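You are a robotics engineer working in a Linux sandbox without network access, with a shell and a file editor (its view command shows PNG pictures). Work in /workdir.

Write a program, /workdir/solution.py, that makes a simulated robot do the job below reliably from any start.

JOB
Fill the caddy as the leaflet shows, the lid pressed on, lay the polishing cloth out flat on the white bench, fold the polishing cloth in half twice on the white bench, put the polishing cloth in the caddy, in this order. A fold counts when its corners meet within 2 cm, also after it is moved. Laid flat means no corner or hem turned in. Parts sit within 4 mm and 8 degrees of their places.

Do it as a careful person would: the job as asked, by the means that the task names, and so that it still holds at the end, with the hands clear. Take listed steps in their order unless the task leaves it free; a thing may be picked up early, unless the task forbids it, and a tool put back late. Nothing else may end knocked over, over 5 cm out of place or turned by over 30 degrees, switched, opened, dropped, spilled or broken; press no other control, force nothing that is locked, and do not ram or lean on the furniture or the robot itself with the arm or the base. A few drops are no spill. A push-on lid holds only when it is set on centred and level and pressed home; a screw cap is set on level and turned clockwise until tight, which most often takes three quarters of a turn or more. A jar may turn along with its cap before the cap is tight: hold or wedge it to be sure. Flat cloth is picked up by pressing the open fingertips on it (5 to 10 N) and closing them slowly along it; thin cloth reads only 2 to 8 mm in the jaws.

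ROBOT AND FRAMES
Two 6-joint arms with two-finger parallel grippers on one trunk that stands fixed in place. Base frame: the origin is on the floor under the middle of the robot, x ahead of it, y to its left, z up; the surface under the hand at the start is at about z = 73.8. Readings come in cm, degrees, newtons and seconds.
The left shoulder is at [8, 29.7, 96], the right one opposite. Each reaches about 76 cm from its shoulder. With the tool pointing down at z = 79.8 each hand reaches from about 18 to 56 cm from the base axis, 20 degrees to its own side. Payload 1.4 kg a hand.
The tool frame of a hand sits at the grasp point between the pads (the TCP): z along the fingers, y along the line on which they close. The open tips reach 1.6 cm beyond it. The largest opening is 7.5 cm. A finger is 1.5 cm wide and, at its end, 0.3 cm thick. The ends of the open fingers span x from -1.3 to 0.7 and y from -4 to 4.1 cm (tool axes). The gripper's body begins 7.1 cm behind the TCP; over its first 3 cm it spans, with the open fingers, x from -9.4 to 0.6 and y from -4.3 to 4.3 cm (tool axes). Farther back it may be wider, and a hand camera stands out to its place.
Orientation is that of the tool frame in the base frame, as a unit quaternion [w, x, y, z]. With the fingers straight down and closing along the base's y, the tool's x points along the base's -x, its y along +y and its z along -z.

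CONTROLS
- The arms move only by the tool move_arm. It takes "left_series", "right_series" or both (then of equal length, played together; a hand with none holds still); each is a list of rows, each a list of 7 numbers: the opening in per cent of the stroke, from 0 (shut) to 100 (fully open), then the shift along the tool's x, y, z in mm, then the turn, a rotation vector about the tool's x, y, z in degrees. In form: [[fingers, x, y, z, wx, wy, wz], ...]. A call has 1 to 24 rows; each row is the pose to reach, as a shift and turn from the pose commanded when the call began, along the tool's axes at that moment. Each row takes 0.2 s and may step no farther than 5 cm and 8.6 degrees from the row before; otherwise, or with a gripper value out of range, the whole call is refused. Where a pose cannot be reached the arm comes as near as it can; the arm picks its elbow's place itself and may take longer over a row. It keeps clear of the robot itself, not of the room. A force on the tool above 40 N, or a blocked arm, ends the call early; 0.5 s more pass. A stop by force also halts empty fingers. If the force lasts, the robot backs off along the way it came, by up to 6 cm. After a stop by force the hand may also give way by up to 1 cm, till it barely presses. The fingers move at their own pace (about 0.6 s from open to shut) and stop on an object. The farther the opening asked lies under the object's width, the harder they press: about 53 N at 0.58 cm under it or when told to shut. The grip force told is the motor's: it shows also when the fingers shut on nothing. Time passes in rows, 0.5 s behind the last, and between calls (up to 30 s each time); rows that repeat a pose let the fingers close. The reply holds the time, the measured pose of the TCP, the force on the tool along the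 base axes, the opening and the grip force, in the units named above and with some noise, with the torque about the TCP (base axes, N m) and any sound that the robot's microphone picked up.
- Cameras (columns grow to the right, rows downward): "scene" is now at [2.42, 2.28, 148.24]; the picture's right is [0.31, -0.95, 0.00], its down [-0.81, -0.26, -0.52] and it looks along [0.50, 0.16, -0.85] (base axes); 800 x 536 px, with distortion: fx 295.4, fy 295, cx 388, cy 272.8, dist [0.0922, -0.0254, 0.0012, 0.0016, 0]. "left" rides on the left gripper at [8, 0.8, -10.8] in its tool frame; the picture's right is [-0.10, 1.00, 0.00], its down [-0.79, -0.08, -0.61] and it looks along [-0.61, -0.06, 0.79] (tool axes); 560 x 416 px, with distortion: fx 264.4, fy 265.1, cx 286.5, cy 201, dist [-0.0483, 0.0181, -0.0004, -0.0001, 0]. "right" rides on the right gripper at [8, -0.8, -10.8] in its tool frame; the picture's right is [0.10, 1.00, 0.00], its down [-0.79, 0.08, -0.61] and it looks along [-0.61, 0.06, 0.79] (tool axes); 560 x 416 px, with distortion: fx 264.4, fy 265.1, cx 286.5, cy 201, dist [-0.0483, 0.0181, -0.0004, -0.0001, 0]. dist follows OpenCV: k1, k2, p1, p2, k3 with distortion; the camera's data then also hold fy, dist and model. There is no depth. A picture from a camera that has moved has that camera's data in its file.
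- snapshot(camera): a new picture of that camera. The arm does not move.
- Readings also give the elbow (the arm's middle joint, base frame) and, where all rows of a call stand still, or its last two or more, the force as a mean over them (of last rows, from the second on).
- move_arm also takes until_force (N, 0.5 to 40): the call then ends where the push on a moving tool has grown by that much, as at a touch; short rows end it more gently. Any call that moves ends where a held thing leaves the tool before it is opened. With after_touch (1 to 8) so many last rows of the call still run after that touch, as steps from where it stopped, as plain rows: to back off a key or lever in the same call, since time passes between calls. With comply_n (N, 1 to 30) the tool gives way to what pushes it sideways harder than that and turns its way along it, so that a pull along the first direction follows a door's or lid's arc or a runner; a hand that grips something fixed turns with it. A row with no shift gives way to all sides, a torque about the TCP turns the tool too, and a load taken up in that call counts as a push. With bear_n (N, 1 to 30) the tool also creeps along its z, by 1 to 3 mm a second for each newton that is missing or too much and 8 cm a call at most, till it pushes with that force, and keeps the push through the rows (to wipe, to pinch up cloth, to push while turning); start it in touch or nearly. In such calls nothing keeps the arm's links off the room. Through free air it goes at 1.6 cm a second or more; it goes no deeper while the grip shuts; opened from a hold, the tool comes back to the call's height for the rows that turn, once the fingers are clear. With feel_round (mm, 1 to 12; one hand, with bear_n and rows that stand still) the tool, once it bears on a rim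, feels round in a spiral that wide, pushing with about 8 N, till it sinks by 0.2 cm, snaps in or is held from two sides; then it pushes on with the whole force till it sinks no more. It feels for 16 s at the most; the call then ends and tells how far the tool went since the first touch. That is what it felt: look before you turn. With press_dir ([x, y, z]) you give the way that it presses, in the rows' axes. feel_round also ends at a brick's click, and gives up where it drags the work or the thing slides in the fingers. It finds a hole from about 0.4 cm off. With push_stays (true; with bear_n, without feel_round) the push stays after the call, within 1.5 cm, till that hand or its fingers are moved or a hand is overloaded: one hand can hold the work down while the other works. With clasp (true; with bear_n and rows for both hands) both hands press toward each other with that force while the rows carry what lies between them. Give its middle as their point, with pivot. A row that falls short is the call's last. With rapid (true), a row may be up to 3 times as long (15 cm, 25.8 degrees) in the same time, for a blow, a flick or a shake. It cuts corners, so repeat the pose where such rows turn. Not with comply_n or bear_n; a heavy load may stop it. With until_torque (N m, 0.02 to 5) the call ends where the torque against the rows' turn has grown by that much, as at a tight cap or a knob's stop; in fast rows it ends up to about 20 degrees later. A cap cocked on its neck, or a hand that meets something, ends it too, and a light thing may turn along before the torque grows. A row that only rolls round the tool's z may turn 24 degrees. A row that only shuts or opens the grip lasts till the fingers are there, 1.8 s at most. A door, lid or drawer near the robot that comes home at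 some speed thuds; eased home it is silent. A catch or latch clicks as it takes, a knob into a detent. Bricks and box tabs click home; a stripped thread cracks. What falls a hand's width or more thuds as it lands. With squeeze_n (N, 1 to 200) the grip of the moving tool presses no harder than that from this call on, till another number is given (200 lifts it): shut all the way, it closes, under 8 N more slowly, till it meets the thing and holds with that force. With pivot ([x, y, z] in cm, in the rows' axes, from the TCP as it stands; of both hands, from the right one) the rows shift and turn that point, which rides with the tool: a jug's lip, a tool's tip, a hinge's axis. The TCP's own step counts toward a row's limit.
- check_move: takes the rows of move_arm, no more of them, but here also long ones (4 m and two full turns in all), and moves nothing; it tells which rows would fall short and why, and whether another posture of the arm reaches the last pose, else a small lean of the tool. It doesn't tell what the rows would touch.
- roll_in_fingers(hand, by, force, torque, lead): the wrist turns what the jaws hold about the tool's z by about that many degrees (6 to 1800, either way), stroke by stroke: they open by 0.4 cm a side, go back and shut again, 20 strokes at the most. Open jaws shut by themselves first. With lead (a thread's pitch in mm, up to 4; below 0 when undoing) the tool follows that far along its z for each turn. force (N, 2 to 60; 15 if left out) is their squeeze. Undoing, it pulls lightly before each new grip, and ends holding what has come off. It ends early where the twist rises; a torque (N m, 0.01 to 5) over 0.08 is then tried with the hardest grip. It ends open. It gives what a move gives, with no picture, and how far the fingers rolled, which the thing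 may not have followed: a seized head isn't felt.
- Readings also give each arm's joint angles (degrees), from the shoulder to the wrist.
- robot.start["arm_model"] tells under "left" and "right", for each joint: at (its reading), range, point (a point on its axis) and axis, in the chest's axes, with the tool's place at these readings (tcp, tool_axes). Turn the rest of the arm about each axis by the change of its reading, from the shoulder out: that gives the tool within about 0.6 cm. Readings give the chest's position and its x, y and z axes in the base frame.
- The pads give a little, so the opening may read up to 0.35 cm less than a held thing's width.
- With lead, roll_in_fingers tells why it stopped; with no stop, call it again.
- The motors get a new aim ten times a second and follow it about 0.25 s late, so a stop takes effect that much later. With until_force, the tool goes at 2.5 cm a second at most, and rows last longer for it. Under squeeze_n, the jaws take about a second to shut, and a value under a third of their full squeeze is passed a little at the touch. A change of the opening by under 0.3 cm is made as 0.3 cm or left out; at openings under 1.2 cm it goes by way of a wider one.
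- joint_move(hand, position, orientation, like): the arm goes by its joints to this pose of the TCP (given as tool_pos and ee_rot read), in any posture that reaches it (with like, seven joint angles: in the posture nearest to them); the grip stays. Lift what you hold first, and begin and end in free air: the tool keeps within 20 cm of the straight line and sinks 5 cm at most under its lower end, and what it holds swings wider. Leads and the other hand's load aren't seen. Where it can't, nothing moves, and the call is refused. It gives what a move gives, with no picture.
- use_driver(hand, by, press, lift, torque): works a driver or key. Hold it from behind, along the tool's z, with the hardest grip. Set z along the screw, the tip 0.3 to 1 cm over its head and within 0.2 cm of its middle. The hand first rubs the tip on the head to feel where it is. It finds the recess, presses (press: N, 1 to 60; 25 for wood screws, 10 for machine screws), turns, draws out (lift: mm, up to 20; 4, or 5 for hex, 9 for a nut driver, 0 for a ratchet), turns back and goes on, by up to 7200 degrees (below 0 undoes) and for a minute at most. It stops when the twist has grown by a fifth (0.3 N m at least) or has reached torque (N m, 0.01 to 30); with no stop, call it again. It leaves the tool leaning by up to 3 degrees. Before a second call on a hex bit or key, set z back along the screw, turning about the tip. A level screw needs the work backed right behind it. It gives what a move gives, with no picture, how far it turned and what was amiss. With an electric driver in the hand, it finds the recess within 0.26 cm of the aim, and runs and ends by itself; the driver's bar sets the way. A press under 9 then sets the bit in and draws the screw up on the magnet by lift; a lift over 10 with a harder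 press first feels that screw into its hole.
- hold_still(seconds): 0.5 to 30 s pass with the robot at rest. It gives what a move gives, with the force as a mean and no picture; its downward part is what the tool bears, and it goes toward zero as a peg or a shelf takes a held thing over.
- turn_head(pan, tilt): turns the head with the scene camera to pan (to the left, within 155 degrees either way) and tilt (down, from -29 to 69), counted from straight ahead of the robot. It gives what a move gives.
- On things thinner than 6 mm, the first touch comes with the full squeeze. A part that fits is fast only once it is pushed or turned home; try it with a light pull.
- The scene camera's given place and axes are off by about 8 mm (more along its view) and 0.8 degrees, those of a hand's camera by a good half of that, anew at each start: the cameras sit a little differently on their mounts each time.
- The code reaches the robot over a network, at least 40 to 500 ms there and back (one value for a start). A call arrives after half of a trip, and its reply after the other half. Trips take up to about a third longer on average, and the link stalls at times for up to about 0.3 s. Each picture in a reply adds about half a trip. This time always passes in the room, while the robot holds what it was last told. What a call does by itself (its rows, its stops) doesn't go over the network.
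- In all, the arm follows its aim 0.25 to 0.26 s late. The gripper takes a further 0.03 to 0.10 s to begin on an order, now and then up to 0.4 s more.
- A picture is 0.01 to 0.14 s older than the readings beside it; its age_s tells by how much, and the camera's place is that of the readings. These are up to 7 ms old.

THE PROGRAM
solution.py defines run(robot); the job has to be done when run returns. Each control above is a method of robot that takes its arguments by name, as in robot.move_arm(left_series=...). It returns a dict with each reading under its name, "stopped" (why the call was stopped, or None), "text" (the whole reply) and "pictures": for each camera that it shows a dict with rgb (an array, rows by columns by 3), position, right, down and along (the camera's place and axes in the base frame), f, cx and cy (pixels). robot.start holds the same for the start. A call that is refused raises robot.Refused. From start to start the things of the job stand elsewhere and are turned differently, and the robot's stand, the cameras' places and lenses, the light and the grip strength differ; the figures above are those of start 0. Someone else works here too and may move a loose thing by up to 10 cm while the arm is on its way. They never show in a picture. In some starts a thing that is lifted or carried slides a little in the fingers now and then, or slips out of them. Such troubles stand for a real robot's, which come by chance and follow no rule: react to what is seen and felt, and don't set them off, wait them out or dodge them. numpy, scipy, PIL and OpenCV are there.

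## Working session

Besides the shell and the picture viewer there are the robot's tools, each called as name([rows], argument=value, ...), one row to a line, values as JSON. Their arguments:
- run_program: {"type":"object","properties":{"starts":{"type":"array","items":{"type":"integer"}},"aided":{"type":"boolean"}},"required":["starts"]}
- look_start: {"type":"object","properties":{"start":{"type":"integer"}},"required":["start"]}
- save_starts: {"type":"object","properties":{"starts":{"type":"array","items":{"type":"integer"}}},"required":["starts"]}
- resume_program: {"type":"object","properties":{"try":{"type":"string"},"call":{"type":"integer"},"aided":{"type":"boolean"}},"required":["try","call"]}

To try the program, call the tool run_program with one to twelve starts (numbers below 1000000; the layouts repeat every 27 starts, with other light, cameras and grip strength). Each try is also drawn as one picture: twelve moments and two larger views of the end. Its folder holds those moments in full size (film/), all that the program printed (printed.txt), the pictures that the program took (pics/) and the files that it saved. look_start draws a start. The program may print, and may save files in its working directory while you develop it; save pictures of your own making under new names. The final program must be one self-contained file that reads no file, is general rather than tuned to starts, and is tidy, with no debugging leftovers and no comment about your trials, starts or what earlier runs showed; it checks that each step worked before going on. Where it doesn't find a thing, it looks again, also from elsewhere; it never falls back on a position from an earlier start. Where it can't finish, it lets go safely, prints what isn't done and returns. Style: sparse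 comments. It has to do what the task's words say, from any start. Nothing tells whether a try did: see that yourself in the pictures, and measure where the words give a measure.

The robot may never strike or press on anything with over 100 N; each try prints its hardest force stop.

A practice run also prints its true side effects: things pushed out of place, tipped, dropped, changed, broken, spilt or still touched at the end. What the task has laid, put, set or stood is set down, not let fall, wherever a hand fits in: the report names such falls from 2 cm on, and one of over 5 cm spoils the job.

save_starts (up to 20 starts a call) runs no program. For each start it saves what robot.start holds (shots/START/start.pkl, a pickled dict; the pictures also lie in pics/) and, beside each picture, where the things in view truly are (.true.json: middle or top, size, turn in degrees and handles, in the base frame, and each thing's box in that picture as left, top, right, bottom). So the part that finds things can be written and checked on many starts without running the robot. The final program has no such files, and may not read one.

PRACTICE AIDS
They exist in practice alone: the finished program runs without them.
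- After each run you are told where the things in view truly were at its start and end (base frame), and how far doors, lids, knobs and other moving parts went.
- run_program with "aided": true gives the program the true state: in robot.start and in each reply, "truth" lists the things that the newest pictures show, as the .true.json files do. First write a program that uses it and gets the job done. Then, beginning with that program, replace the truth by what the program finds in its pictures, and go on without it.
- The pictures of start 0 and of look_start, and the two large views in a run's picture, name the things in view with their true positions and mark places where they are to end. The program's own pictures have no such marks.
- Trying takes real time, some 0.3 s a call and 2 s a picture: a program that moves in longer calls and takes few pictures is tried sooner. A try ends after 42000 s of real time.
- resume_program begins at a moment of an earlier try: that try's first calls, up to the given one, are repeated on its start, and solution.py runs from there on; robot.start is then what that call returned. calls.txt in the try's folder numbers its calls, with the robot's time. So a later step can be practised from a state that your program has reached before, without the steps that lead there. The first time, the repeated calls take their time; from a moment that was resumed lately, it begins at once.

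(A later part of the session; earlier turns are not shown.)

```bash
cd /workdir/dev; cat parts.py
```

```text
# ---------------------------------------------------------------- filling the caddy

PAD = np.array([0.0, 0.0, 0.9])
SIGHT_LINE = np.linspace([2.5, 0, -2], [7, 0, -9], 6)
TIPS_AT = {"tin": 2.85, "lid": 0.22, "brush": 8.3, "flask": 3.5, "cork": 2.95}
LID_SEAT, LID_RIM = 3.5, 0.82
TILTS = (-44, -38, -24, -12, 0, 12, 24, 34, 42, 49, 57, 65)
LYING_TILTS = (-140, -120, -100, -80, -60, -40, 40, 60, 80, 100, 120, 140)
SURE = {"caddy": 0.7, "tin": 0.55, "lid": 0.62, "brush": 0.52, "flask": 0.52, "cork": 0.68, "stand": 0.68}


class Grasp:
    """The tool's pose in a part's axes, and the part's width there."""

    def __init__(self, name, azimuth, tilt):
        shape, R = SHAPES[name], tool_axes(azimuth, tilt)
        self.azimuth, self.tilt = azimuth, tilt
        self.T = pose(R, np.r_[-(R @ PAD)[:2], TIPS_AT[name] + tip_drop(R)])
        self.width = 2 * (np.abs(R[:2, 1]) @ shape.half[:2] if isinstance(shape, Box) else shape.radius)
        self.opening = min(self.width + 2.0, STROKE)


class Packer(Rig):
    mishaps = ()

    def unfold(self, hand, goal):
        """Takes a folded arm's camera round its own shoulder, reaching out no farther than is needed."""
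        for _ in range(8):
            q = self.q[hand]
            way = through(q, np.r_[goal[0], q[1:3], 5, 0, 0], goal - [0, 0, 0, 20, 0, 0])
            if q[2] < 150 or not self.go(hand, thinned(hand, way, 0.4)):
                return
            self.go(hand, [self.q[hand] - [0, 0, 0, 4, 0, 0]])

    def find_room(self):
        """Draws the arms in, then finds the bench and the leaflet."""
        pan, tilt = self.state["head pan, tilt"]
        ways = {}
        for hand in HANDS:
            tucked = np.array([pan + 5 * SIDE[hand], -48, 100, 80, 0, 0])
            self.unfold(hand, tucked)
            T = self.tool(hand)
            rise = self.line(hand, shifted(T, UP * max(0, 96 - T[2, 3])), 3, ease=False)
            ways[hand] = [(q, self.grip[hand]) for q in thinned(hand, [*rise, *through(rise[-1], tucked)])]
        self.follow(ways)
        for hand in HANDS:
            self.sync(hand)
        for turn in (0, -12, 12, 0):
            if turn or "bench" in self.world.slot:
                self.read(self.robot.turn_head(pan=pan + turn, tilt=tilt))
            view = self.look()
            level = 74.0
            self.world.reset("bench", find_bench(view, level) + [level], [1.5, 1.5, 1.5, 1.0])
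            if self.observe(view, "bench", 0.6) >= 0.6:
                break
        else:
            raise Trouble("the bench wasn't found")
        self.balance(view)
        score, T = find_leaflet(view, self.bench)
        if score > 0.35:
            self.world.put("leaflet", T)
        self.survey()

    def calibrate(self, hand):
        """Learns where a hand truly is by looking at the things that the head has seen."""
        self.park([OTHER[hand]])
        things = [self.world.place(name)[:3, 3] for name in self.world.riders(None) if name != "leaflet"]
        middle, count = np.mean(things, 0), 0
        for aside, far in ((0, 32), (-14, 28), (10, 28), (0, 40), (-20, 40)):
            if self.peer(hand, middle + self.bench[:3, 1] * aside, far):
                view = self.look(hand)
                support = self.world.observe_all(view)
                dbg("calibrate", self, hand, support, self.world.joint_error(hand, self.q[hand]))
                if support >= 0.25:
                    count += 1
                    for name in ["bench"] + self.world.riders(None):
                        if name == "bench" or (name != "leaflet" and self.in_sight(view, name) > 0.5):
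                            self.observe(view, name, 0.6)
            if count == 2:
                return

    def track(self, view, name):
        """Finds a thing on the bench afresh; forgets it if its place shows empty."""
        world = self.world
        taken = [(other, world.place(other)) for other in world.riders(None)
                 if name != other in ("caddy", "leaflet") or {name, other} == {"stand", "cork"}]
        score, T = find_thing(view, name, self.bench, taken)
        if name in PARTS and name != "lid" and score < 0.74:
            lying = find_thing(view, name, self.bench, taken, True)
            score, T = lying if lying[0] > score + 0.08 else (score, T)
        dbg("track", self, view, name, score, T)
        if score < SURE[name]:
            if name in PARTS and name in world.on and self.in_sight(view, name) > 0.7:
                world.forget(name)
            return False
        upright = T[2, 2] > 0.9
        spin = 0.0 if upright and isinstance(SHAPES[name], Lathe) else 4.0
        same = name in world.on and world.on[name] is None
        if same:
            d = untwist(inv(world.place(name)) @ T)
            period = {"cork": 180, "stand": 90}.get(name, 360)
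            same = norm(d[:3]) < 1.5 and abs(wrap(norm(d[3:]), period)) < 12
        if same:
            world.loosen(name, [0.12, 0.12, 0, 0, 0, spin / 6])
        else:
            world.put(name, T if spin else pose(p=T[:3, 3]), [1.0, 1.0, 0, 0, 0, spin])
        if self.observe(view, name) < 0.5 and same:
            world.put(name, T if spin else pose(p=T[:3, 3]), [1.0, 1.0, 0, 0, 0, spin])
            self.observe(view, name)
        return True

    def survey(self, wanted=("caddy",)):
        """Looks over the bench with the head; for what is missing, with the arms elsewhere and then from the hands."""
        def missing():
            return [name for name in wanted if name not in self.world.on]

        unseen = plane_grid(self.bench @ pose(p=[-13, 0, 0]), (20, 45), 5).reshape(-1, 3)
        for attempt in range(3):
            self.park(watch=unseen)
            view = self.look()
            self.scan(view, missing() if attempt else ("caddy",) + PARTS + ("stand",))
            if not attempt:
                self.heap = heap_points(view, self.bench, ~self.cover(view, "bench"))
            unseen = unseen[~view.shows(view.project(unseen))]
            if not missing() or not len(unseen):
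                break
        for hand, aside in (("right", -22), ("left", 18), ("right", 0), ("left", 0), ("right", -36)):
            if missing():
                self.park([OTHER[hand]])
                if self.peer(hand, apply(self.bench, [-16, aside, 0])):
                    view = self.look(hand)
                    self.world.observe_all(view)
                    self.scan(view, missing())
        if missing():
            raise Trouble(f"the {missing()[0]} wasn't found")

    def scan(self, view, names):
        for name in names:
            if self.world.on.get(name) is None:
                self.track(view, name)

    def peer(self, hand, point, far=30.0):
        """Points a hand's camera at a spot."""
        qs, cost = [], []
        ahead = heading(point - arm_root(hand))
        for tilt in (-30, -15, 0, 15):
            for turn in (-50, -25, 0, 25, 50):
                R = tool_axes(ahead + turn, tilt)
                q = self.solve(hand, pose(R, point - R @ apply(self.world.mount(hand), [0, -0.25 * far, far])))
                if q is not None:
                    qs.append(q)
                    cost.append(abs(tilt + 15) + 0.4 * abs(turn))
        cost = np.array(cost) + 1e3 * (self.room(hand, qs, STROKE) < 2) if qs else [1e3]
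        return np.min(cost) < 1e3 and not self.travel(hand, qs[np.argmin(cost)], STROKE)

    # Planning

    def seat(self, name, turn=0.0):
        """Where a part belongs, turned about its axis."""
        if name == "lid":
            return self.world.place("tin") @ pose(rot_z(turn), UP * LID_SEAT)
        return self.world.place("caddy") @ pose(rot_z(turn), [POCKET[name], POCKET_ROW, CADDY_FLOOR])

    def misgiving(self, hand, name, tool):
        """Against a pose in which something hides the part from the hand's camera, or in which it went wrong before."""
        hidden = max(0, 1 - self.distance(apply(tool, SIGHT_LINE), [name, "cloth"]).min())
        changes = [untwist(inv(tool) @ T) for other, T in self.mishaps if other == hand]
        return 1.5 * hidden + sum(norm(d[:3]) < 12 and norm(d[3:]) < 35 for d in changes)

    def holds(self, name, T, tilts, taking):
        """How good each (hand, tilt, azimuth) is for taking or leaving the part at T."""
        shape, found = SHAPES[name], {}
        for hand in HANDS:
            trials = {}
            for tilt in tilts:
                for azimuth in range(0, 360, 90 if isinstance(shape, Box) else 10):
                    grasp = Grasp(name, azimuth, tilt)
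                    tool = T @ grasp.T
                    if abs(tool[2, 1]) > 0.1 or tool[2, 2] > -0.4:
                        continue
                    qs = [self.solve(hand, shifted(tool, UP * z)) for z in (-0.5, 4.0)]
                    if qs[0] is not None and qs[1] is not None:
                        gap = round(grasp.opening if taking else grasp.width + 0.7, 1)
                        trials.setdefault(gap, []).append((tilt, azimuth, self.solve(hand, tool, False), qs[1]))
            for gap, entries in trials.items():
                skip = [name, OTHER[hand]] + ["tin"] * (name == "lid" and not taking)
                low, high = (self.room(hand, [e[k] for e in entries], gap, skip=skip) for k in (2, 3))
                for (tilt, azimuth, q, above), room in zip(entries, np.minimum(low, high)):
                    slack = np.min([np.minimum(v - JOINT_MIN, JOINT_MAX - v) for v in (q, above)])
                    if room > 0.25:
                        found[hand, tilt, azimuth] = (-3 * max(0, 1.5 - room) ** 2 - 0.03 * max(0, 10 - slack) ** 2
                                                      - (tilt / 45) ** 2 - (q[4] / 90) ** 2 - (q[5] / 130) ** 2
                                                      - self.misgiving(hand, name, self.world.tool(hand, q)))
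        return found

    def transfer(self, name, takes, leaves):
        """The best way to take and leave with one grasp: (score, hand, grasp, turn at the end)."""
        period = 180 if isinstance(SHAPES[name], Box) else 1
        ends = {}
        for (hand, tilt, azimuth), score in leaves.items():
            key = (hand, tilt, azimuth % period)
            ends[key] = max(ends.get(key, (-np.inf, 0)), (score, azimuth))
        best = (-np.inf,)
        for (hand, tilt, azimuth), score in takes.items():
            end, final = ends.get((hand, tilt, azimuth % period), (-np.inf, 0))
            if score + end > best[0]:
                best = (score + end, hand, Grasp(name, azimuth, tilt), final - azimuth)
        return best

    def free_spots(self, name, count):
        spots = plane_grid(self.bench @ pose(p=[-15, -4, 0]), (13, 28), 2.0).reshape(-1, 3)
        free = np.minimum(*(self.distance(spots + UP * z, [name]) for z in (1, 4)))
        reach = np.max([np.abs(norm(spots[:, :2] - arm_root(hand)[:2]) - 38) for hand in HANDS], 0)
        chosen = []
        for k in np.argsort(0.2 * reach - free):
            if free[k] > SHAPES[name].radius + 1.5 and all(norm(spots[k] - other) > 9 for other in chosen):
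                chosen.append(spots[k])
        return chosen[:count]

    def plan(self, name):
        """The next move of a part: (hand, grasp, turn, bench pose or None for its seat)."""
        T = self.world.place(name)
        tilts = TILTS if T[2, 2] > 0.9 else (-62, -54, -46, 54, 60, 66)
        takes = self.holds(name, T, tilts, True)
        leaves = self.holds(name, self.seat(name), TILTS, False)
        best = self.transfer(name, takes, leaves) + (None,)
        if best[0] < -5:
            for spot in self.free_spots(name, 7):
                for turn in range(0, 180, 30) if isinstance(SHAPES[name], Box) else [0]:
                    relay = pose(rot_z(turn), spot)
                    first = self.transfer(name, takes, self.holds(name, relay, tilts, False))
                    if first[0] - 2 > best[0]:
                        score = first[0] - 2 + max(self.transfer(name, self.holds(name, relay, TILTS, True), leaves)[0], -40)
                        best = max(best, (score, *first[1:], relay), key=by_score)
        if np.isinf(best[0]) and T[2, 2] < 0.9:
            takes = self.holds(name, T, LYING_TILTS, True)
            for spot, hand in itertools.product(self.free_spots(name, 3), HANDS):
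                R = rot_z(heading(arm_root(hand) - spot) - heading(T[:3, 2])) @ T[:3, :3]
                relay = pose(R, np.r_[spot[:2] - R[:2, 2] * SHAPES[name].height / 2, T[2, 3]])
                score, *move = self.transfer(name, takes, self.holds(name, relay, LYING_TILTS, False))
                best = max(best, (score - norm(spot - arm_root(hand)), *move, relay), key=by_score)
        dbg("plan", self, name, best, len(takes), len(leaves))
        if not np.isfinite(best[0]) or not leaves:
            raise Blocked(f"no hand can bring the {name} to its place")
        return best[1:]

    # Handling

    def sight(self, hand, name):
        """Looks at a loose part from close by. False if it isn't where it was thought to be."""
        view = self.look(hand)
        before = self.world.place(name)
        self.world.loosen(name, [0.15, 0.15, 0, 0, 0, 1.0 * (isinstance(SHAPES[name], Box) or before[2, 2] < 0.9)])
        for other in self.world.riders(None):
            if other in ("leaflet", name) or self.in_sight(view, other) < 0.6:
                continue
            if norm(self.world.place(other)[:3, 3] - before[:3, 3]) < 14 + SHAPES[other].radius:
                if self.observe(view, other) < 0.35:
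                    self.track(view, other)
        if self.observe(view, name) < 0.5 and not self.track(view, name):
            return False
        d = untwist(inv(before) @ self.world.place(name))
        return norm(d[:3]) < 2.5 and norm(d[3:]) < 15

    def pick(self, hand, name, grasp):
        world = self.world

        def goal(over):
            T = world.place(name) @ grasp.T
            T = shifted(T, UP * max(0, world.level + 0.2 + tip_drop(T) - T[2, 3]))
            top = apply(world.place(name), SHAPES[name].corners)[:, 2].max()
            return T if over is None else shifted(T, UP * (top + over + tip_drop(T) - T[2, 3]))

        self.park([OTHER[hand]])
        if self.travel(hand, goal(3.5), grasp.opening) or not self.sight(hand, name):
            raise Slip(f"the {name} wasn't where it had been seen")
        for _ in range(3):
            if self.glide(hand, goal(1.0)) or not self.sight(hand, name):
                raise Slip(f"the {name} has moved")
            if norm((self.tool(hand) - goal(1.0))[:2, 3]) < 0.45:
                break
        if self.room(hand, [self.solve(hand, goal(None), False)], grasp.opening, skip=[name])[0] < 0:
            raise Slip(f"something stands in the way of the {name}")
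        why = self.glide(hand, goal(None), 0.8, free=False)
        for _ in range(2):
            if not why and norm((self.tool(hand) - goal(None))[:3, 3] * [1, 1, 2 if name == "lid" else 1]) > 0.25:
                why = self.glide(hand, goal(None), 0.5, free=False)
        dbg("at", self, hand, "grasp", goal(None))
        if not why:
            self.jaws(hand, 0.0, 3, squeeze_n=200)
        if why or abs(self.gap(hand) - grasp.width + 0.25) > 0.7:
            self.jaws(hand, grasp.opening)
            self.glide(hand, shifted(self.tool(hand), UP * 6))
            raise Slip(f"the {name} wasn't gripped")
        tool = self.tool(hand)
        T = world.place(name)
        middle = apply(inv(tool) @ T, UP * grasp.T[2, 3])
        boxy = isinstance(SHAPES[name], Box)
        self.doubt[hand][1:4, 0, 0] += 0.15
        world.put(name, shifted(T, -tool[:3, 1] * middle[1]), [0.25, 0.2, 0.15, 1.5, 1.5, 4.0 if boxy else 1.5], hand)
        self.glide(hand, shifted(tool, UP * 1.6), 0.8)
        self.see_held(self.look(hand), name)

    def see_held(self, view, name):
        hand, world = view.hand, self.world
        if self.gap(hand) > 1.0:
            for doubt, need in (([0.04, 0.02, 0.04, 0.2, 0.5, 0.2], 0.52), ([0.5, 0.1, 0.5, 1.5, 8, 1.5], 0.45)):
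                world.loosen(name, doubt)
                if self.observe(view, name, need) >= need:
                    return
        raise Slip(f"the {name} has slipped")

    def see_seat(self, view, name):
        world = self.world
        for doubt in ([0.02, 0.02, 0, 0, 0, 0.1], [0.7, 0.7, 0, 0, 0, 3]):
            world.loosen("caddy", doubt)
            if self.observe(view, "caddy", 0.5) >= 0.5:
                if name == "lid":
                    self.observe(view, "tin", 0.6)
                return True
        return False

    def tool_for(self, hand, name, T):
        """The tool's pose that brings the held part to T; a round part keeps the jaws' own turn."""
        held = inv(self.tool(hand)) @ self.world.place(name)
        return T @ inv(held)

    def align(self, hand, name, turn, height):
        """Holds the part over its seat, by eye."""
        for attempt in range(7):
            why = self.glide(hand, self.tool_for(hand, name, shifted(self.seat(name, turn), UP * height)), 0.7)
            view = self.look(hand)
            self.see_held(view, name)
            if why or not self.see_seat(view, name):
                return False
            miss = untwist(inv(shifted(self.seat(name, turn), UP * height)) @ self.world.place(name))
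            dbg("align", self, name, miss)
            if norm(miss[:3]) > 2.5:
                return False
            if norm(miss[:2]) < 0.07 + 0.012 * attempt and abs(miss[2]) < 0.3 and norm(miss[3:]) < 1.5:
                break
        return True

    def bring(self, hand, name, turn, height):
        """Carries the part to just over its seat, also if the caddy has been moved meanwhile."""
        for _ in range(3):
            over = self.tool_for(hand, name, shifted(self.seat(name, turn), UP * (height + 1.8)))
            if norm((self.world.tool(hand, self.solve(hand, over, False)) - over)[:3, 3]) > 1:
                break
            self.travel(hand, over)
            view = self.look(hand)
            self.see_held(view, name)
            if self.see_seat(view, name) and self.align(hand, name, turn, height):
                return
            self.glide(hand, shifted(self.tool(hand), UP * 4))
            if not any(self.track(self.look(camera), "caddy") for camera in (None, hand)):
                break
        raise Slip(f"the place for the {name} wasn't reached")

    def lower(self, hand, name, T):
        """Lowers the held part toward T. Gives how far above it has stayed."""
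        self.glide(hand, self.tool_for(hand, name, T), 0.4, free=False)
        return self.world.place(name)[2, 3] - T[2, 3]

    def enter(self, hand, name, turn):
        """Lowers the part's foot into its pocket. Where it stands on the rim instead, that tells its true height."""
        def sunk(x):
            return CADDY_TOP - (inv(self.world.place("caddy", x)) @ self.world.place(name, x))[2:3, 3]

        for depth in (0.7, 1.0):
            self.lower(hand, name, shifted(self.seat(name, turn), UP * (POCKET_DEPTH - depth)))
            view = self.look(hand)
            self.see_held(view, name)
            self.see_seat(view, name)
            dbg("align", self, name + " in", untwist(inv(self.seat(name, turn)) @ self.world.place(name)))
            if sunk(self.world.x)[0] > 0.55:
                return True
        self.world.learn(sunk, self.world.keys_of(view) + ["bench", name], [0.15])
        return False

    def insert(self, hand, name, turn):
        for _ in range(6):
            self.bring(hand, name, turn, POCKET_DEPTH + 0.35)
            for push, enough in ((0.15, 0.2), (0.6, 0.3), (1.2, 0.5)) if self.enter(hand, name, turn) else ():
                if self.lower(hand, name, shifted(self.seat(name, turn), -UP * push)) - push < enough:
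                    return self.release(hand, name, self.seat(name, turn), "caddy")
            rise = self.seat(name)[2, 3] + POCKET_DEPTH + 1 - self.world.place(name)[2, 3]
            self.glide(hand, shifted(self.tool(hand), UP * rise))
        raise Slip(f"the {name} didn't go into its pocket")

    def press(self, hand, forces):
        """Pushes straight down, harder and harder, till something snaps home."""
        q = self.q[hand]
        for force in forces:
            order = self.pushing(hand, q, -UP * force)
            why = self.play({hand: [(between, self.grip[hand]) for between in np.linspace(self.order[hand], order, 4)[1:]]})
            dbg("say", self, hand, f"press {force}")
            if why or self.snapped() or norm((fk(hand, q) - fk(hand, self.q[hand]))[:2, 3]) > 0.8:
                break
        q = self.q[hand]
        self.play({hand: [(self.pushing(hand, q, -UP * share * force), self.grip[hand]) for share in (0.6, 0.25, 0)]})
        self.way[hand] = np.zeros(6)
        return self.snapped()

    def snapped(self):
        return any("snap" in sound or "click" in sound for sound in self.heard)

    def cap(self, hand, turn):
        """Sets the lid on the tin, a little aside each time till it sinks over the rim, and presses it home."""
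        outward = heading(self.seat("lid")[:3, 3] - arm_root(hand))
        for aside, way in ((0, 0), (0.17, 180), (0.17, 0), (0.3, 180), (0.2, 110), (0.2, 250), (0.3, 0), (0, 0)):
            self.bring(hand, "lid", turn, LID_RIM + 0.3)
            seat = self.seat("lid", turn)
            self.heard = []
            for height in (LID_RIM + 0.15, 0.3):
                self.lower(hand, "lid", shifted(seat, toward(outward + way) * aside + UP * height))
            self.press(hand, [4])
            above = self.world.place("lid")[2, 3] - seat[2, 3]
            dbg("lid above", self, above)
            if self.snapped() or (above < 0.47 and self.press(hand, range(10, 35, 6))):
                return self.release(hand, "lid", seat, "caddy")
            self.glide(hand, shifted(self.tool(hand), UP * 2), 0.7)
        raise Slip("the lid didn't snap home")

    def release(self, hand, name, T, on=None):
        boxy = isinstance(SHAPES[name], Box)
        self.jaws(hand, min(self.gap(hand) + 1.0, STROKE), 3)
        self.world.put(name, T, [0.1, 0.1, 0.05, 0.5, 0.5, 2.0 * boxy] if on else [0.4, 0.4, 0, 0, 0, 3.0 * boxy], on)
        self.doubt[hand][1:4, 0, 0] += 0.15
        tool = self.tool(hand)
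        top = apply(T, SHAPES[name].corners)[:, 2].max()
        self.glide(hand, shifted(tool, UP * (top + 2.5 + tip_drop(tool) - tool[2, 3])), 1.0)

    def set_down(self, hand, name, T):
        self.travel(hand, self.tool_for(hand, name, shifted(T, UP * 2.0)))
        with contextlib.suppress(Slip):
            self.see_held(self.look(hand), name)
        self.land(hand, name, T)

    def land(self, hand, name, T):
        self.lower(hand, name, shifted(T, UP * 0.7))
        for push in np.arange(0.1, 1.6, 0.35):
            if self.lower(hand, name, shifted(T, -UP * push)) > 0.3:
                break
        self.release(hand, name, T)

    def seated(self, hand, name):
        """Whether the part is seen to sit in its place."""
        for camera in (hand, None):
            view = self.look(camera)
            self.see_seat(view, None)
            self.world.loosen(name, [0.1, 0.1, 0.25, 2, 2, 0])
            if self.observe(view, name, 0.45) >= 0.45:
                miss = inv(self.seat(name)) @ self.world.place(name)
                dbg("align", self, name + " seated", untwist(miss))
                return norm(miss[:3, 3]) < 0.4 and miss[2, 2] > np.cos(np.radians(8))
            self.park()
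        self.world.forget(name)
        return False

    def unload(self):
        """After a mishap: puts down what a hand may still hold."""
        for name, hand in [(name, hand) for hand in HANDS for name in self.world.riders(hand)]:
            if self.gap(hand) > 1.0:
                tool, here = self.tool(hand), self.world.place(name)
                R = rot_vec(np.degrees(np.cross(here[:3, 2], UP)) * (here[2, 2] > 0.9)) @ here[:3, :3]
                drop = -(SHAPES[name].corners @ R[2]).min()
                for spot in sorted(self.free_spots(name, 6), key=lambda spot: norm(spot - here[:3, 3])):
                    T = pose(rot_z(heading(spot - arm_root(hand)) - heading(tool[:3, 3] - arm_root(hand))) @ R, spot + UP * drop)
                    q = self.solve(hand, self.tool_for(hand, name, T))
                    if q is not None and self.room(hand, [q], self.gap(hand) + 1)[0] > 0.3:
                        self.set_down(hand, name, T)
                        break
                else:
                    self.land(hand, name, pose(here[:3, :3], np.r_[here[:2, 3], self.world.level + drop]))
            self.world.forget(name)

    def fit(self, name):
        """Brings one part to its place and sees that it sits there."""
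        self.mishaps, hand = [], HANDS[0]
        for _ in range(12):
            if name not in self.world.on:
                self.survey(("caddy", name))
            try:
                hand, grasp, turn, relay = self.plan(name)
                self.pick(hand, name, grasp)
                if relay is not None:
                    self.set_down(hand, name, relay @ pose(rot_z(turn)))
                    continue
                if name == "lid":
                    self.cap(hand, turn)
                else:
                    self.insert(hand, name, turn)
                if self.seated(hand, name):
                    return
            except Slip as slip:
                dbg("slip", self, slip)
                self.mishaps.append((hand, self.tool(hand)))
                self.unload()
                self.survey(("caddy", name))
        raise Trouble(f"the {name} isn't in its place")
```

```bash
cd /workdir/dev; ./lg 129 189 95 125 zzzz 170; echo; ./lg 129 214 150 9999 "hold\|touch" 150 | head -n 40; echo; ./lg 129 191 150 9999 "hold\|touch\|lay " 150 | tail -n 45
```

```text
95 136s press 4 [ 56.95 -14.86 81.16] 5.70 [1.5, 1.8, 6.2]
96 137s lid above 0.93
97 139s follow r n4 [ 0.03 -0. 0.21 -0.21 -0.03 0.02] 
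97 139s route right 7 0.30 [1.96 2.11]
98 140s follow r n2 [ 0.07 -0.24 0.23 -0.35 -0.05 -0.17] 
99 140s obs right lid 0.91 err [-0.13 -1.02 -0.48]
99 140s obs right caddy 1.00 err [-0.41 -0.82 -0.42]
99 140s obs right tin 0.79 err [-0.28 -1.06 -0.31]
100 142s follow r n4 [-0.05 -0.1 -0.11 0.4 0.04 -0.11] 
101 142s obs right lid 0.89 err [-0.21 -1.13 -0.41]
101 142s obs right caddy 0.96 err [-0.41 -0.83 -0.43]
101 142s obs right tin 0.89 err [-0.27 -1.09 -0.33]
101 142s align lid [-0.01 0.02 0.09 0.08 0.39 0.2 ]
102 143s follow r n2 [ 0.16 -0.09 0.1 -0.24 -0.26 0.29] 
103 145s follow r n3 [-0.54 -0.44 0.25 -0.72 0.39 0.11] 
104 146s ! {'stopped': 'stopped in row 2 (right hand): the held thing left the tool; the commanded pose is now the measur
104 146s press 4 [ 57.51 -14.96 81.04] 0.00 [-0.6, -0.7, 0.5]
105 147s lid above 0.51
106 149s follow r n4 [-0.11 0.32 -0.08 0.12 0.13 -0.04] 
106 149s route right 7 0.30 [1.38 2.12]
107 150s follow r n2 [-0.03 -0.15 0.14 -0.9 -0.05 0.03] 
109 151s SLIP the lid has slipped
109 151s route right 47 0.80 [2.6 2.6]
110 156s follow r n20 [-1.07 -0.71 0.39 -0.06 0.81 -0.92] 
111 156s track None caddy 0.87 [ 47.32 -22.74 73.96] False
111 156s obs None caddy 0.97 err [-0.39 -0.73 -0.43]
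111 156s track None lid 0.57 [ 60.95 -15.31 73.97] False
111 156s track None brush 0.88 [45.88 -0.66 73.97] False
111 156s obs None brush 0.93 err [ 0.26 -0.66 -0.43]
111 156s track None flask 0.89 [64.28 8.08 73.97] False
111 156s obs None flask 0.96 err [ 0.47 -1.01 -0.48]
111 156s track None cork 0.98 [34.15 9.56 73.97] False
111 156s obs None cork 1.00 err [ 0.37 -0.42 -0.46]
111 156s track None stand 0.87 [53.84 -4.95 73.97] False
111 156s obs None stand 0.95 err [ 0.07 -0.87 -0.43]
111 156s route right 46 0.80 [2.6 2.6]
112 162s follow r n13 [ 0.77 0.87 -0.64 -0.24 -0.53 1. ] 
113 162s track right lid 0.42 [ 60.08 -13.88 73.97] False
113 162s route right 46 0.80 [2.6 2.6]
114 166s follow r n13 [ 1.77 -0.39 0.18 0.15 -1.83 0.87] 
114 166s route left 40 0.80 [2.6 2.6]
116 174s follow l n36 [ 0.19 0.59 -0.92 0.77 0.63 -0.26] 
118 175s track left lid 0.45 [ 61.68 -20.22 73.96] False
118 175s route left 40 0.80 [2.6 2.6]
119 179s follow l n13 [-1.29 -0.43 0.39 0.4 1.8 -0.96] 
119 179s route right 44 0.80 [2.6 2.6]
120 183s follow r n17 [-0.33 0.13 0.05 -0.38 0.89 0.03] 
121 183s track right lid 0.56 [ 62.63 -14.78 73.97] False
121 183s route right 44 0.80 [2.6 2.6]
122 188s follow r n17 [-0.9 0.03 -0.2 0.61 0.48 -1.17] 
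122 188s route left 49 0.80 [2.6 2.6]
123 192s follow l n16 [ 0.44 0.03 0.22 -0.02 -0.73 0.34] 
124 192s track left lid 0.54 [ 62.14 -18.85 73.97] False
124 192s route left 49 0.80 [2.6 2.6]
125 197s follow l n16 [ 1.83 -0.41 -0.59 -0.29 -1.09 1.01] 
125 197s route right 44 0.80 [2.6 2.6]

150 156s follow r n2 [ 0.02 -0.04 -0.09 0.25 -0.11 -0.04] 
151 156s obs right brush 0.92 err [-0.6 -1.51 0.95]
151 156s obs right caddy 1.00 err [-0.34 -1.14 0.27]
151 156s align brush [-0.1 -0.07 -0.05 -0.09 0.07 0.02]
152 158s follow r n4 [0.01 0.14 0.3 0.02 0.05 0.03] 
153 158s obs right brush 0.85 err [-0.72 -1.52 0.63]
153 158s obs right caddy 1.00 err [-0.34 -1.13 0.27]
153 158s align brush in [-0.17 -0.12 1.44 -0.29 0.29 -0.01]
154 159s follow r n5 [-0.01 -0.32 -0.9 1.46 0.23 -0.05] 
155 161s follow r n4 [-0.05 -0.76 -0.78 1.57 0.18 0.02] 
156 162s follow r n5 [ 0.15 -0.95 -1.65 2.37 0.02 0.14] 
158 166s follow r n8 [-0.06 0.2 -0.44 -0.23 -0.12 -0.14] 
159 166s obs right caddy 1.00 err [-0.34 -1.13 0.29]
159 166s obs right brush 0.78 err [-0.2 -1.42 0.29]
159 166s align brush seated [-0. -0.02 0. 0.73 -0.16 50. ]
159 166s STAGE brush
159 166s PLAN flask -6.04 left 12 0 340 [32.63 19.89 74.58]
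159 166s route right 61 0.80 [2.6 2.6]
160 176s follow r n24 [-1.31 -1.34 0.34 -0.71 0.12 -0.11] 
160 176s route left 56 0.80 [2.6 2.6]
161 181s follow l n17 [ 0.07 0.9 -1.79 0.14 -0.85 0.32] 
162 181s obs left cork 0.80 err [ 0.31 -1.02 0.24]
162 181s obs left flask 0.71 err [ 0.61 -0.99 0.21]
163 182s follow l n3 [-0.07 -0.66 0.73 -0.46 -0.42 -0.01] 
164 182s obs left cork 0.92 err [ 0.35 -1.04 0.22]
164 182s obs left flask 0.69 err [ 0.63 -0.96 0.2 ]
165 185s follow l n9 [ 0.2 0.23 0.44 -0.14 0.03 -0.06] 
166 186s follow l n2 [-0.09 0.17 0.38 0.11 0.15 0.12] 
167 187s follow l n2 [ 0.22 0.04 0.62 -0.47 0.05 -0.04] 
167 187s at grasp [-0.13 0.22 -0.3 ] [1.8, -0.9, -0.5]
169 189s follow l n3 [ 0.14 1.12 0.96 -0.45 0.09 0.03] 
170 189s obs left flask 0.72 err [ 0.82 -0.65 0.35]
170 189s route left 40 0.30 [1.7 1.48]
171 192s follow l n8 [ 0. -0.25 -0.45 0.33 0.15 0.27] 
172 192s obs left flask 0.75 err [ 0.37 -0.42 0. ]
173 194s follow l n5 [ 0.06 0.21 0.1 0.13 0.1 -0.14] 
174 195s follow l n3 [-0.17 -0.13 -0.06 0.41 0.15 -0.02] 
175 196s follow l n3 [ 0.03 -0.66 0.16 0.6 0.15 -0.05] 
176 197s follow l n3 [ 0.03 -1.27 -0.08 1.44 0.15 -0.05] 
178 201s follow l n10 [ 0.23 -0.36 0.24 0. -0.02 0.23] 

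742 1572s follow r n8 [ 0.25 0.08 0.35 -0.67 -0.14 -0.29] 
743 1574s follow l n8 [ 0.24 0.17 0.3 0.06 -0.49 0.23] 
744 1574s obs left stand 0.47 err [-0.95 -0.06 0.04]
744 1574s corner [ 4.6 -0.1] seen-true [2.7 1. 0. ]
744 1574s SLIP the cloth wasn't where it had been seen
745 1576s follow r n3 [ 0.34 -0.18 -0.35 0.56 -0.23 0.17] 
747 1579s follow r n9 [-0.09 -0.25 -0.37 0.97 -0.08 -0.21] 
747 1579s route left 41 0.80 [2.6 2.6]
748 1583s follow l n13 [-1.24 -0.47 0.2 -1. 2.18 -0.91] 
748 1583s route right 49 0.80 [2.6 2.6]
749 1588s follow r n23 [-0.59 0.15 -0.36 0.58 0.74 -0.71] 
750 1588s obs None caddy 0.87 err [-1.25 -0.1 0.04]
750 1588s obs None stand 0.97 err [-0.95 -0.06 0.04]
750 1588s CLOTH 0 area 0.94 flaw 1.66 [-2.2 -0.1 -0.2 -1.4] 0.90 0.50 open 0.93 [0.1 0.1 1.4 0.1] 
750 1588s SITE 7.79 [ 47. -13.] -2
750 1588s route left 50 0.30 [2.6 1.19]
751 1622s follow l n15 [ 0.87 0.26 -0.57 0.5 -1.1 0.66] 
751 1622s route right 51 0.30 [2.6 1.18]
752 1627s follow r n21 [-0.04 -0.22 -0.17 0.21 -0.61 0.4 ] 
753 1627s corner [ 2.2 -0.1] seen-true [1.9 0.6 0. ]
754 1627s corner [ 0.4 -0.5] seen-true [-0.3 1.3 0. ]
755 1630s follow l n8 [ 0.1 0.17 -0.32 0.37 -0.46 -0.03] 
756 1631s follow l n3 [ 0.03 -0.4 -0.52 1.01 -0.06 0. ] 
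758 1634s follow r n7 [ 0.11 -0.12 -0.24 0.29 -0.23 0.15] 
759 1635s follow r n3 [ 0.05 -0.15 0.13 0.11 0.12 -0.08] 
765 1642s follow l n1 [ 0.01 -0.69 -0.14 0.57 0.04 -0.18] r n1 [-0.06 -0.16 0.45 0.33 0.03 -0.24] 
767 1646s follow l n2 [-0.05 -0.11 -1.17 0.68 0.12 -0.18] r n2 [ 0.21 0.31 -0.12 0.47 -0.05 0.02] 
767 1646s pinch l 1.2/0 0.26 [-84. 12. 0.] r 1.2/1 0.26 [91. 12. 0.] 
768 1650s follow l n21 [-0.15 1.98 -2.43 1.51 0.05 -0.12] r n21 [ 0.22 0.14 0.57 -0.54 -0.19 0.26] 
769 1652s follow l n1 [-0.47 1.26 -1.15 0.5 -0.21 -0.34] r n1 [ 0.88 0.46 -0.03 -0.18 0.63 0.12] 
770 1652s follow l n1 [-0.92 -0.08 -0.32 -1.7 -1.01 -0.03] r n1 [1.24 0.75 0.12 0.12 0.84 0.38] 
770 1652s stretch 24.85 22.41
771 1653s follow l n1 [-0.2 0.93 -2.38 0.29 -1.04 -0.08] r n1 [ 0.38 0.24 0.51 -1.09 0.82 0.23] 
773 1690s follow l n28 [-0.1 0.68 -0.56 -2.43 -1.1 0.09] r n28 [-0.29 0.31 0.57 -1.62 2.3 -0.19] 
776 1700s follow l n27 [-0.91 0.67 -1.82 1.27 -0.32 -0.24] r n27 [ 0.84 1.64 -2.06 1.73 0.17 0.2 ] 
778 1704s follow l n11 [ 0.04 0.19 0.7 1.46 0.58 -0.21] r n11 [ 0.3 1.43 -2.76 2.44 -1.23 0.41] 
778 1704s route left 64 0.80 [2.6 2.6]
779 1709s follow l n20 [ 1.87 -0.61 1.05 0.69 -0.37 1.01] 
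779 1709s route right 62 0.80 [2.6 2.6]
780 1714s follow r n20 [-0.76 -0.27 0.18 1.49 -0.31 -0.62] 
781 1714s obs None caddy 0.86 err [-1.25 -0.1 0.04]
781 1714s obs None stand 0.96 err [-0.95 -0.06 0.04]
781 1714s CLOTH 0 area 0.97 flaw 0.60 [-0.8 -0.4 -0.4 -0.3] 1.30 0.50 open 0.95 [1.5 2.1 0.1 2.5] 
781 1714s STAGE s781
781 1714s Traceback (most recent call last):
```

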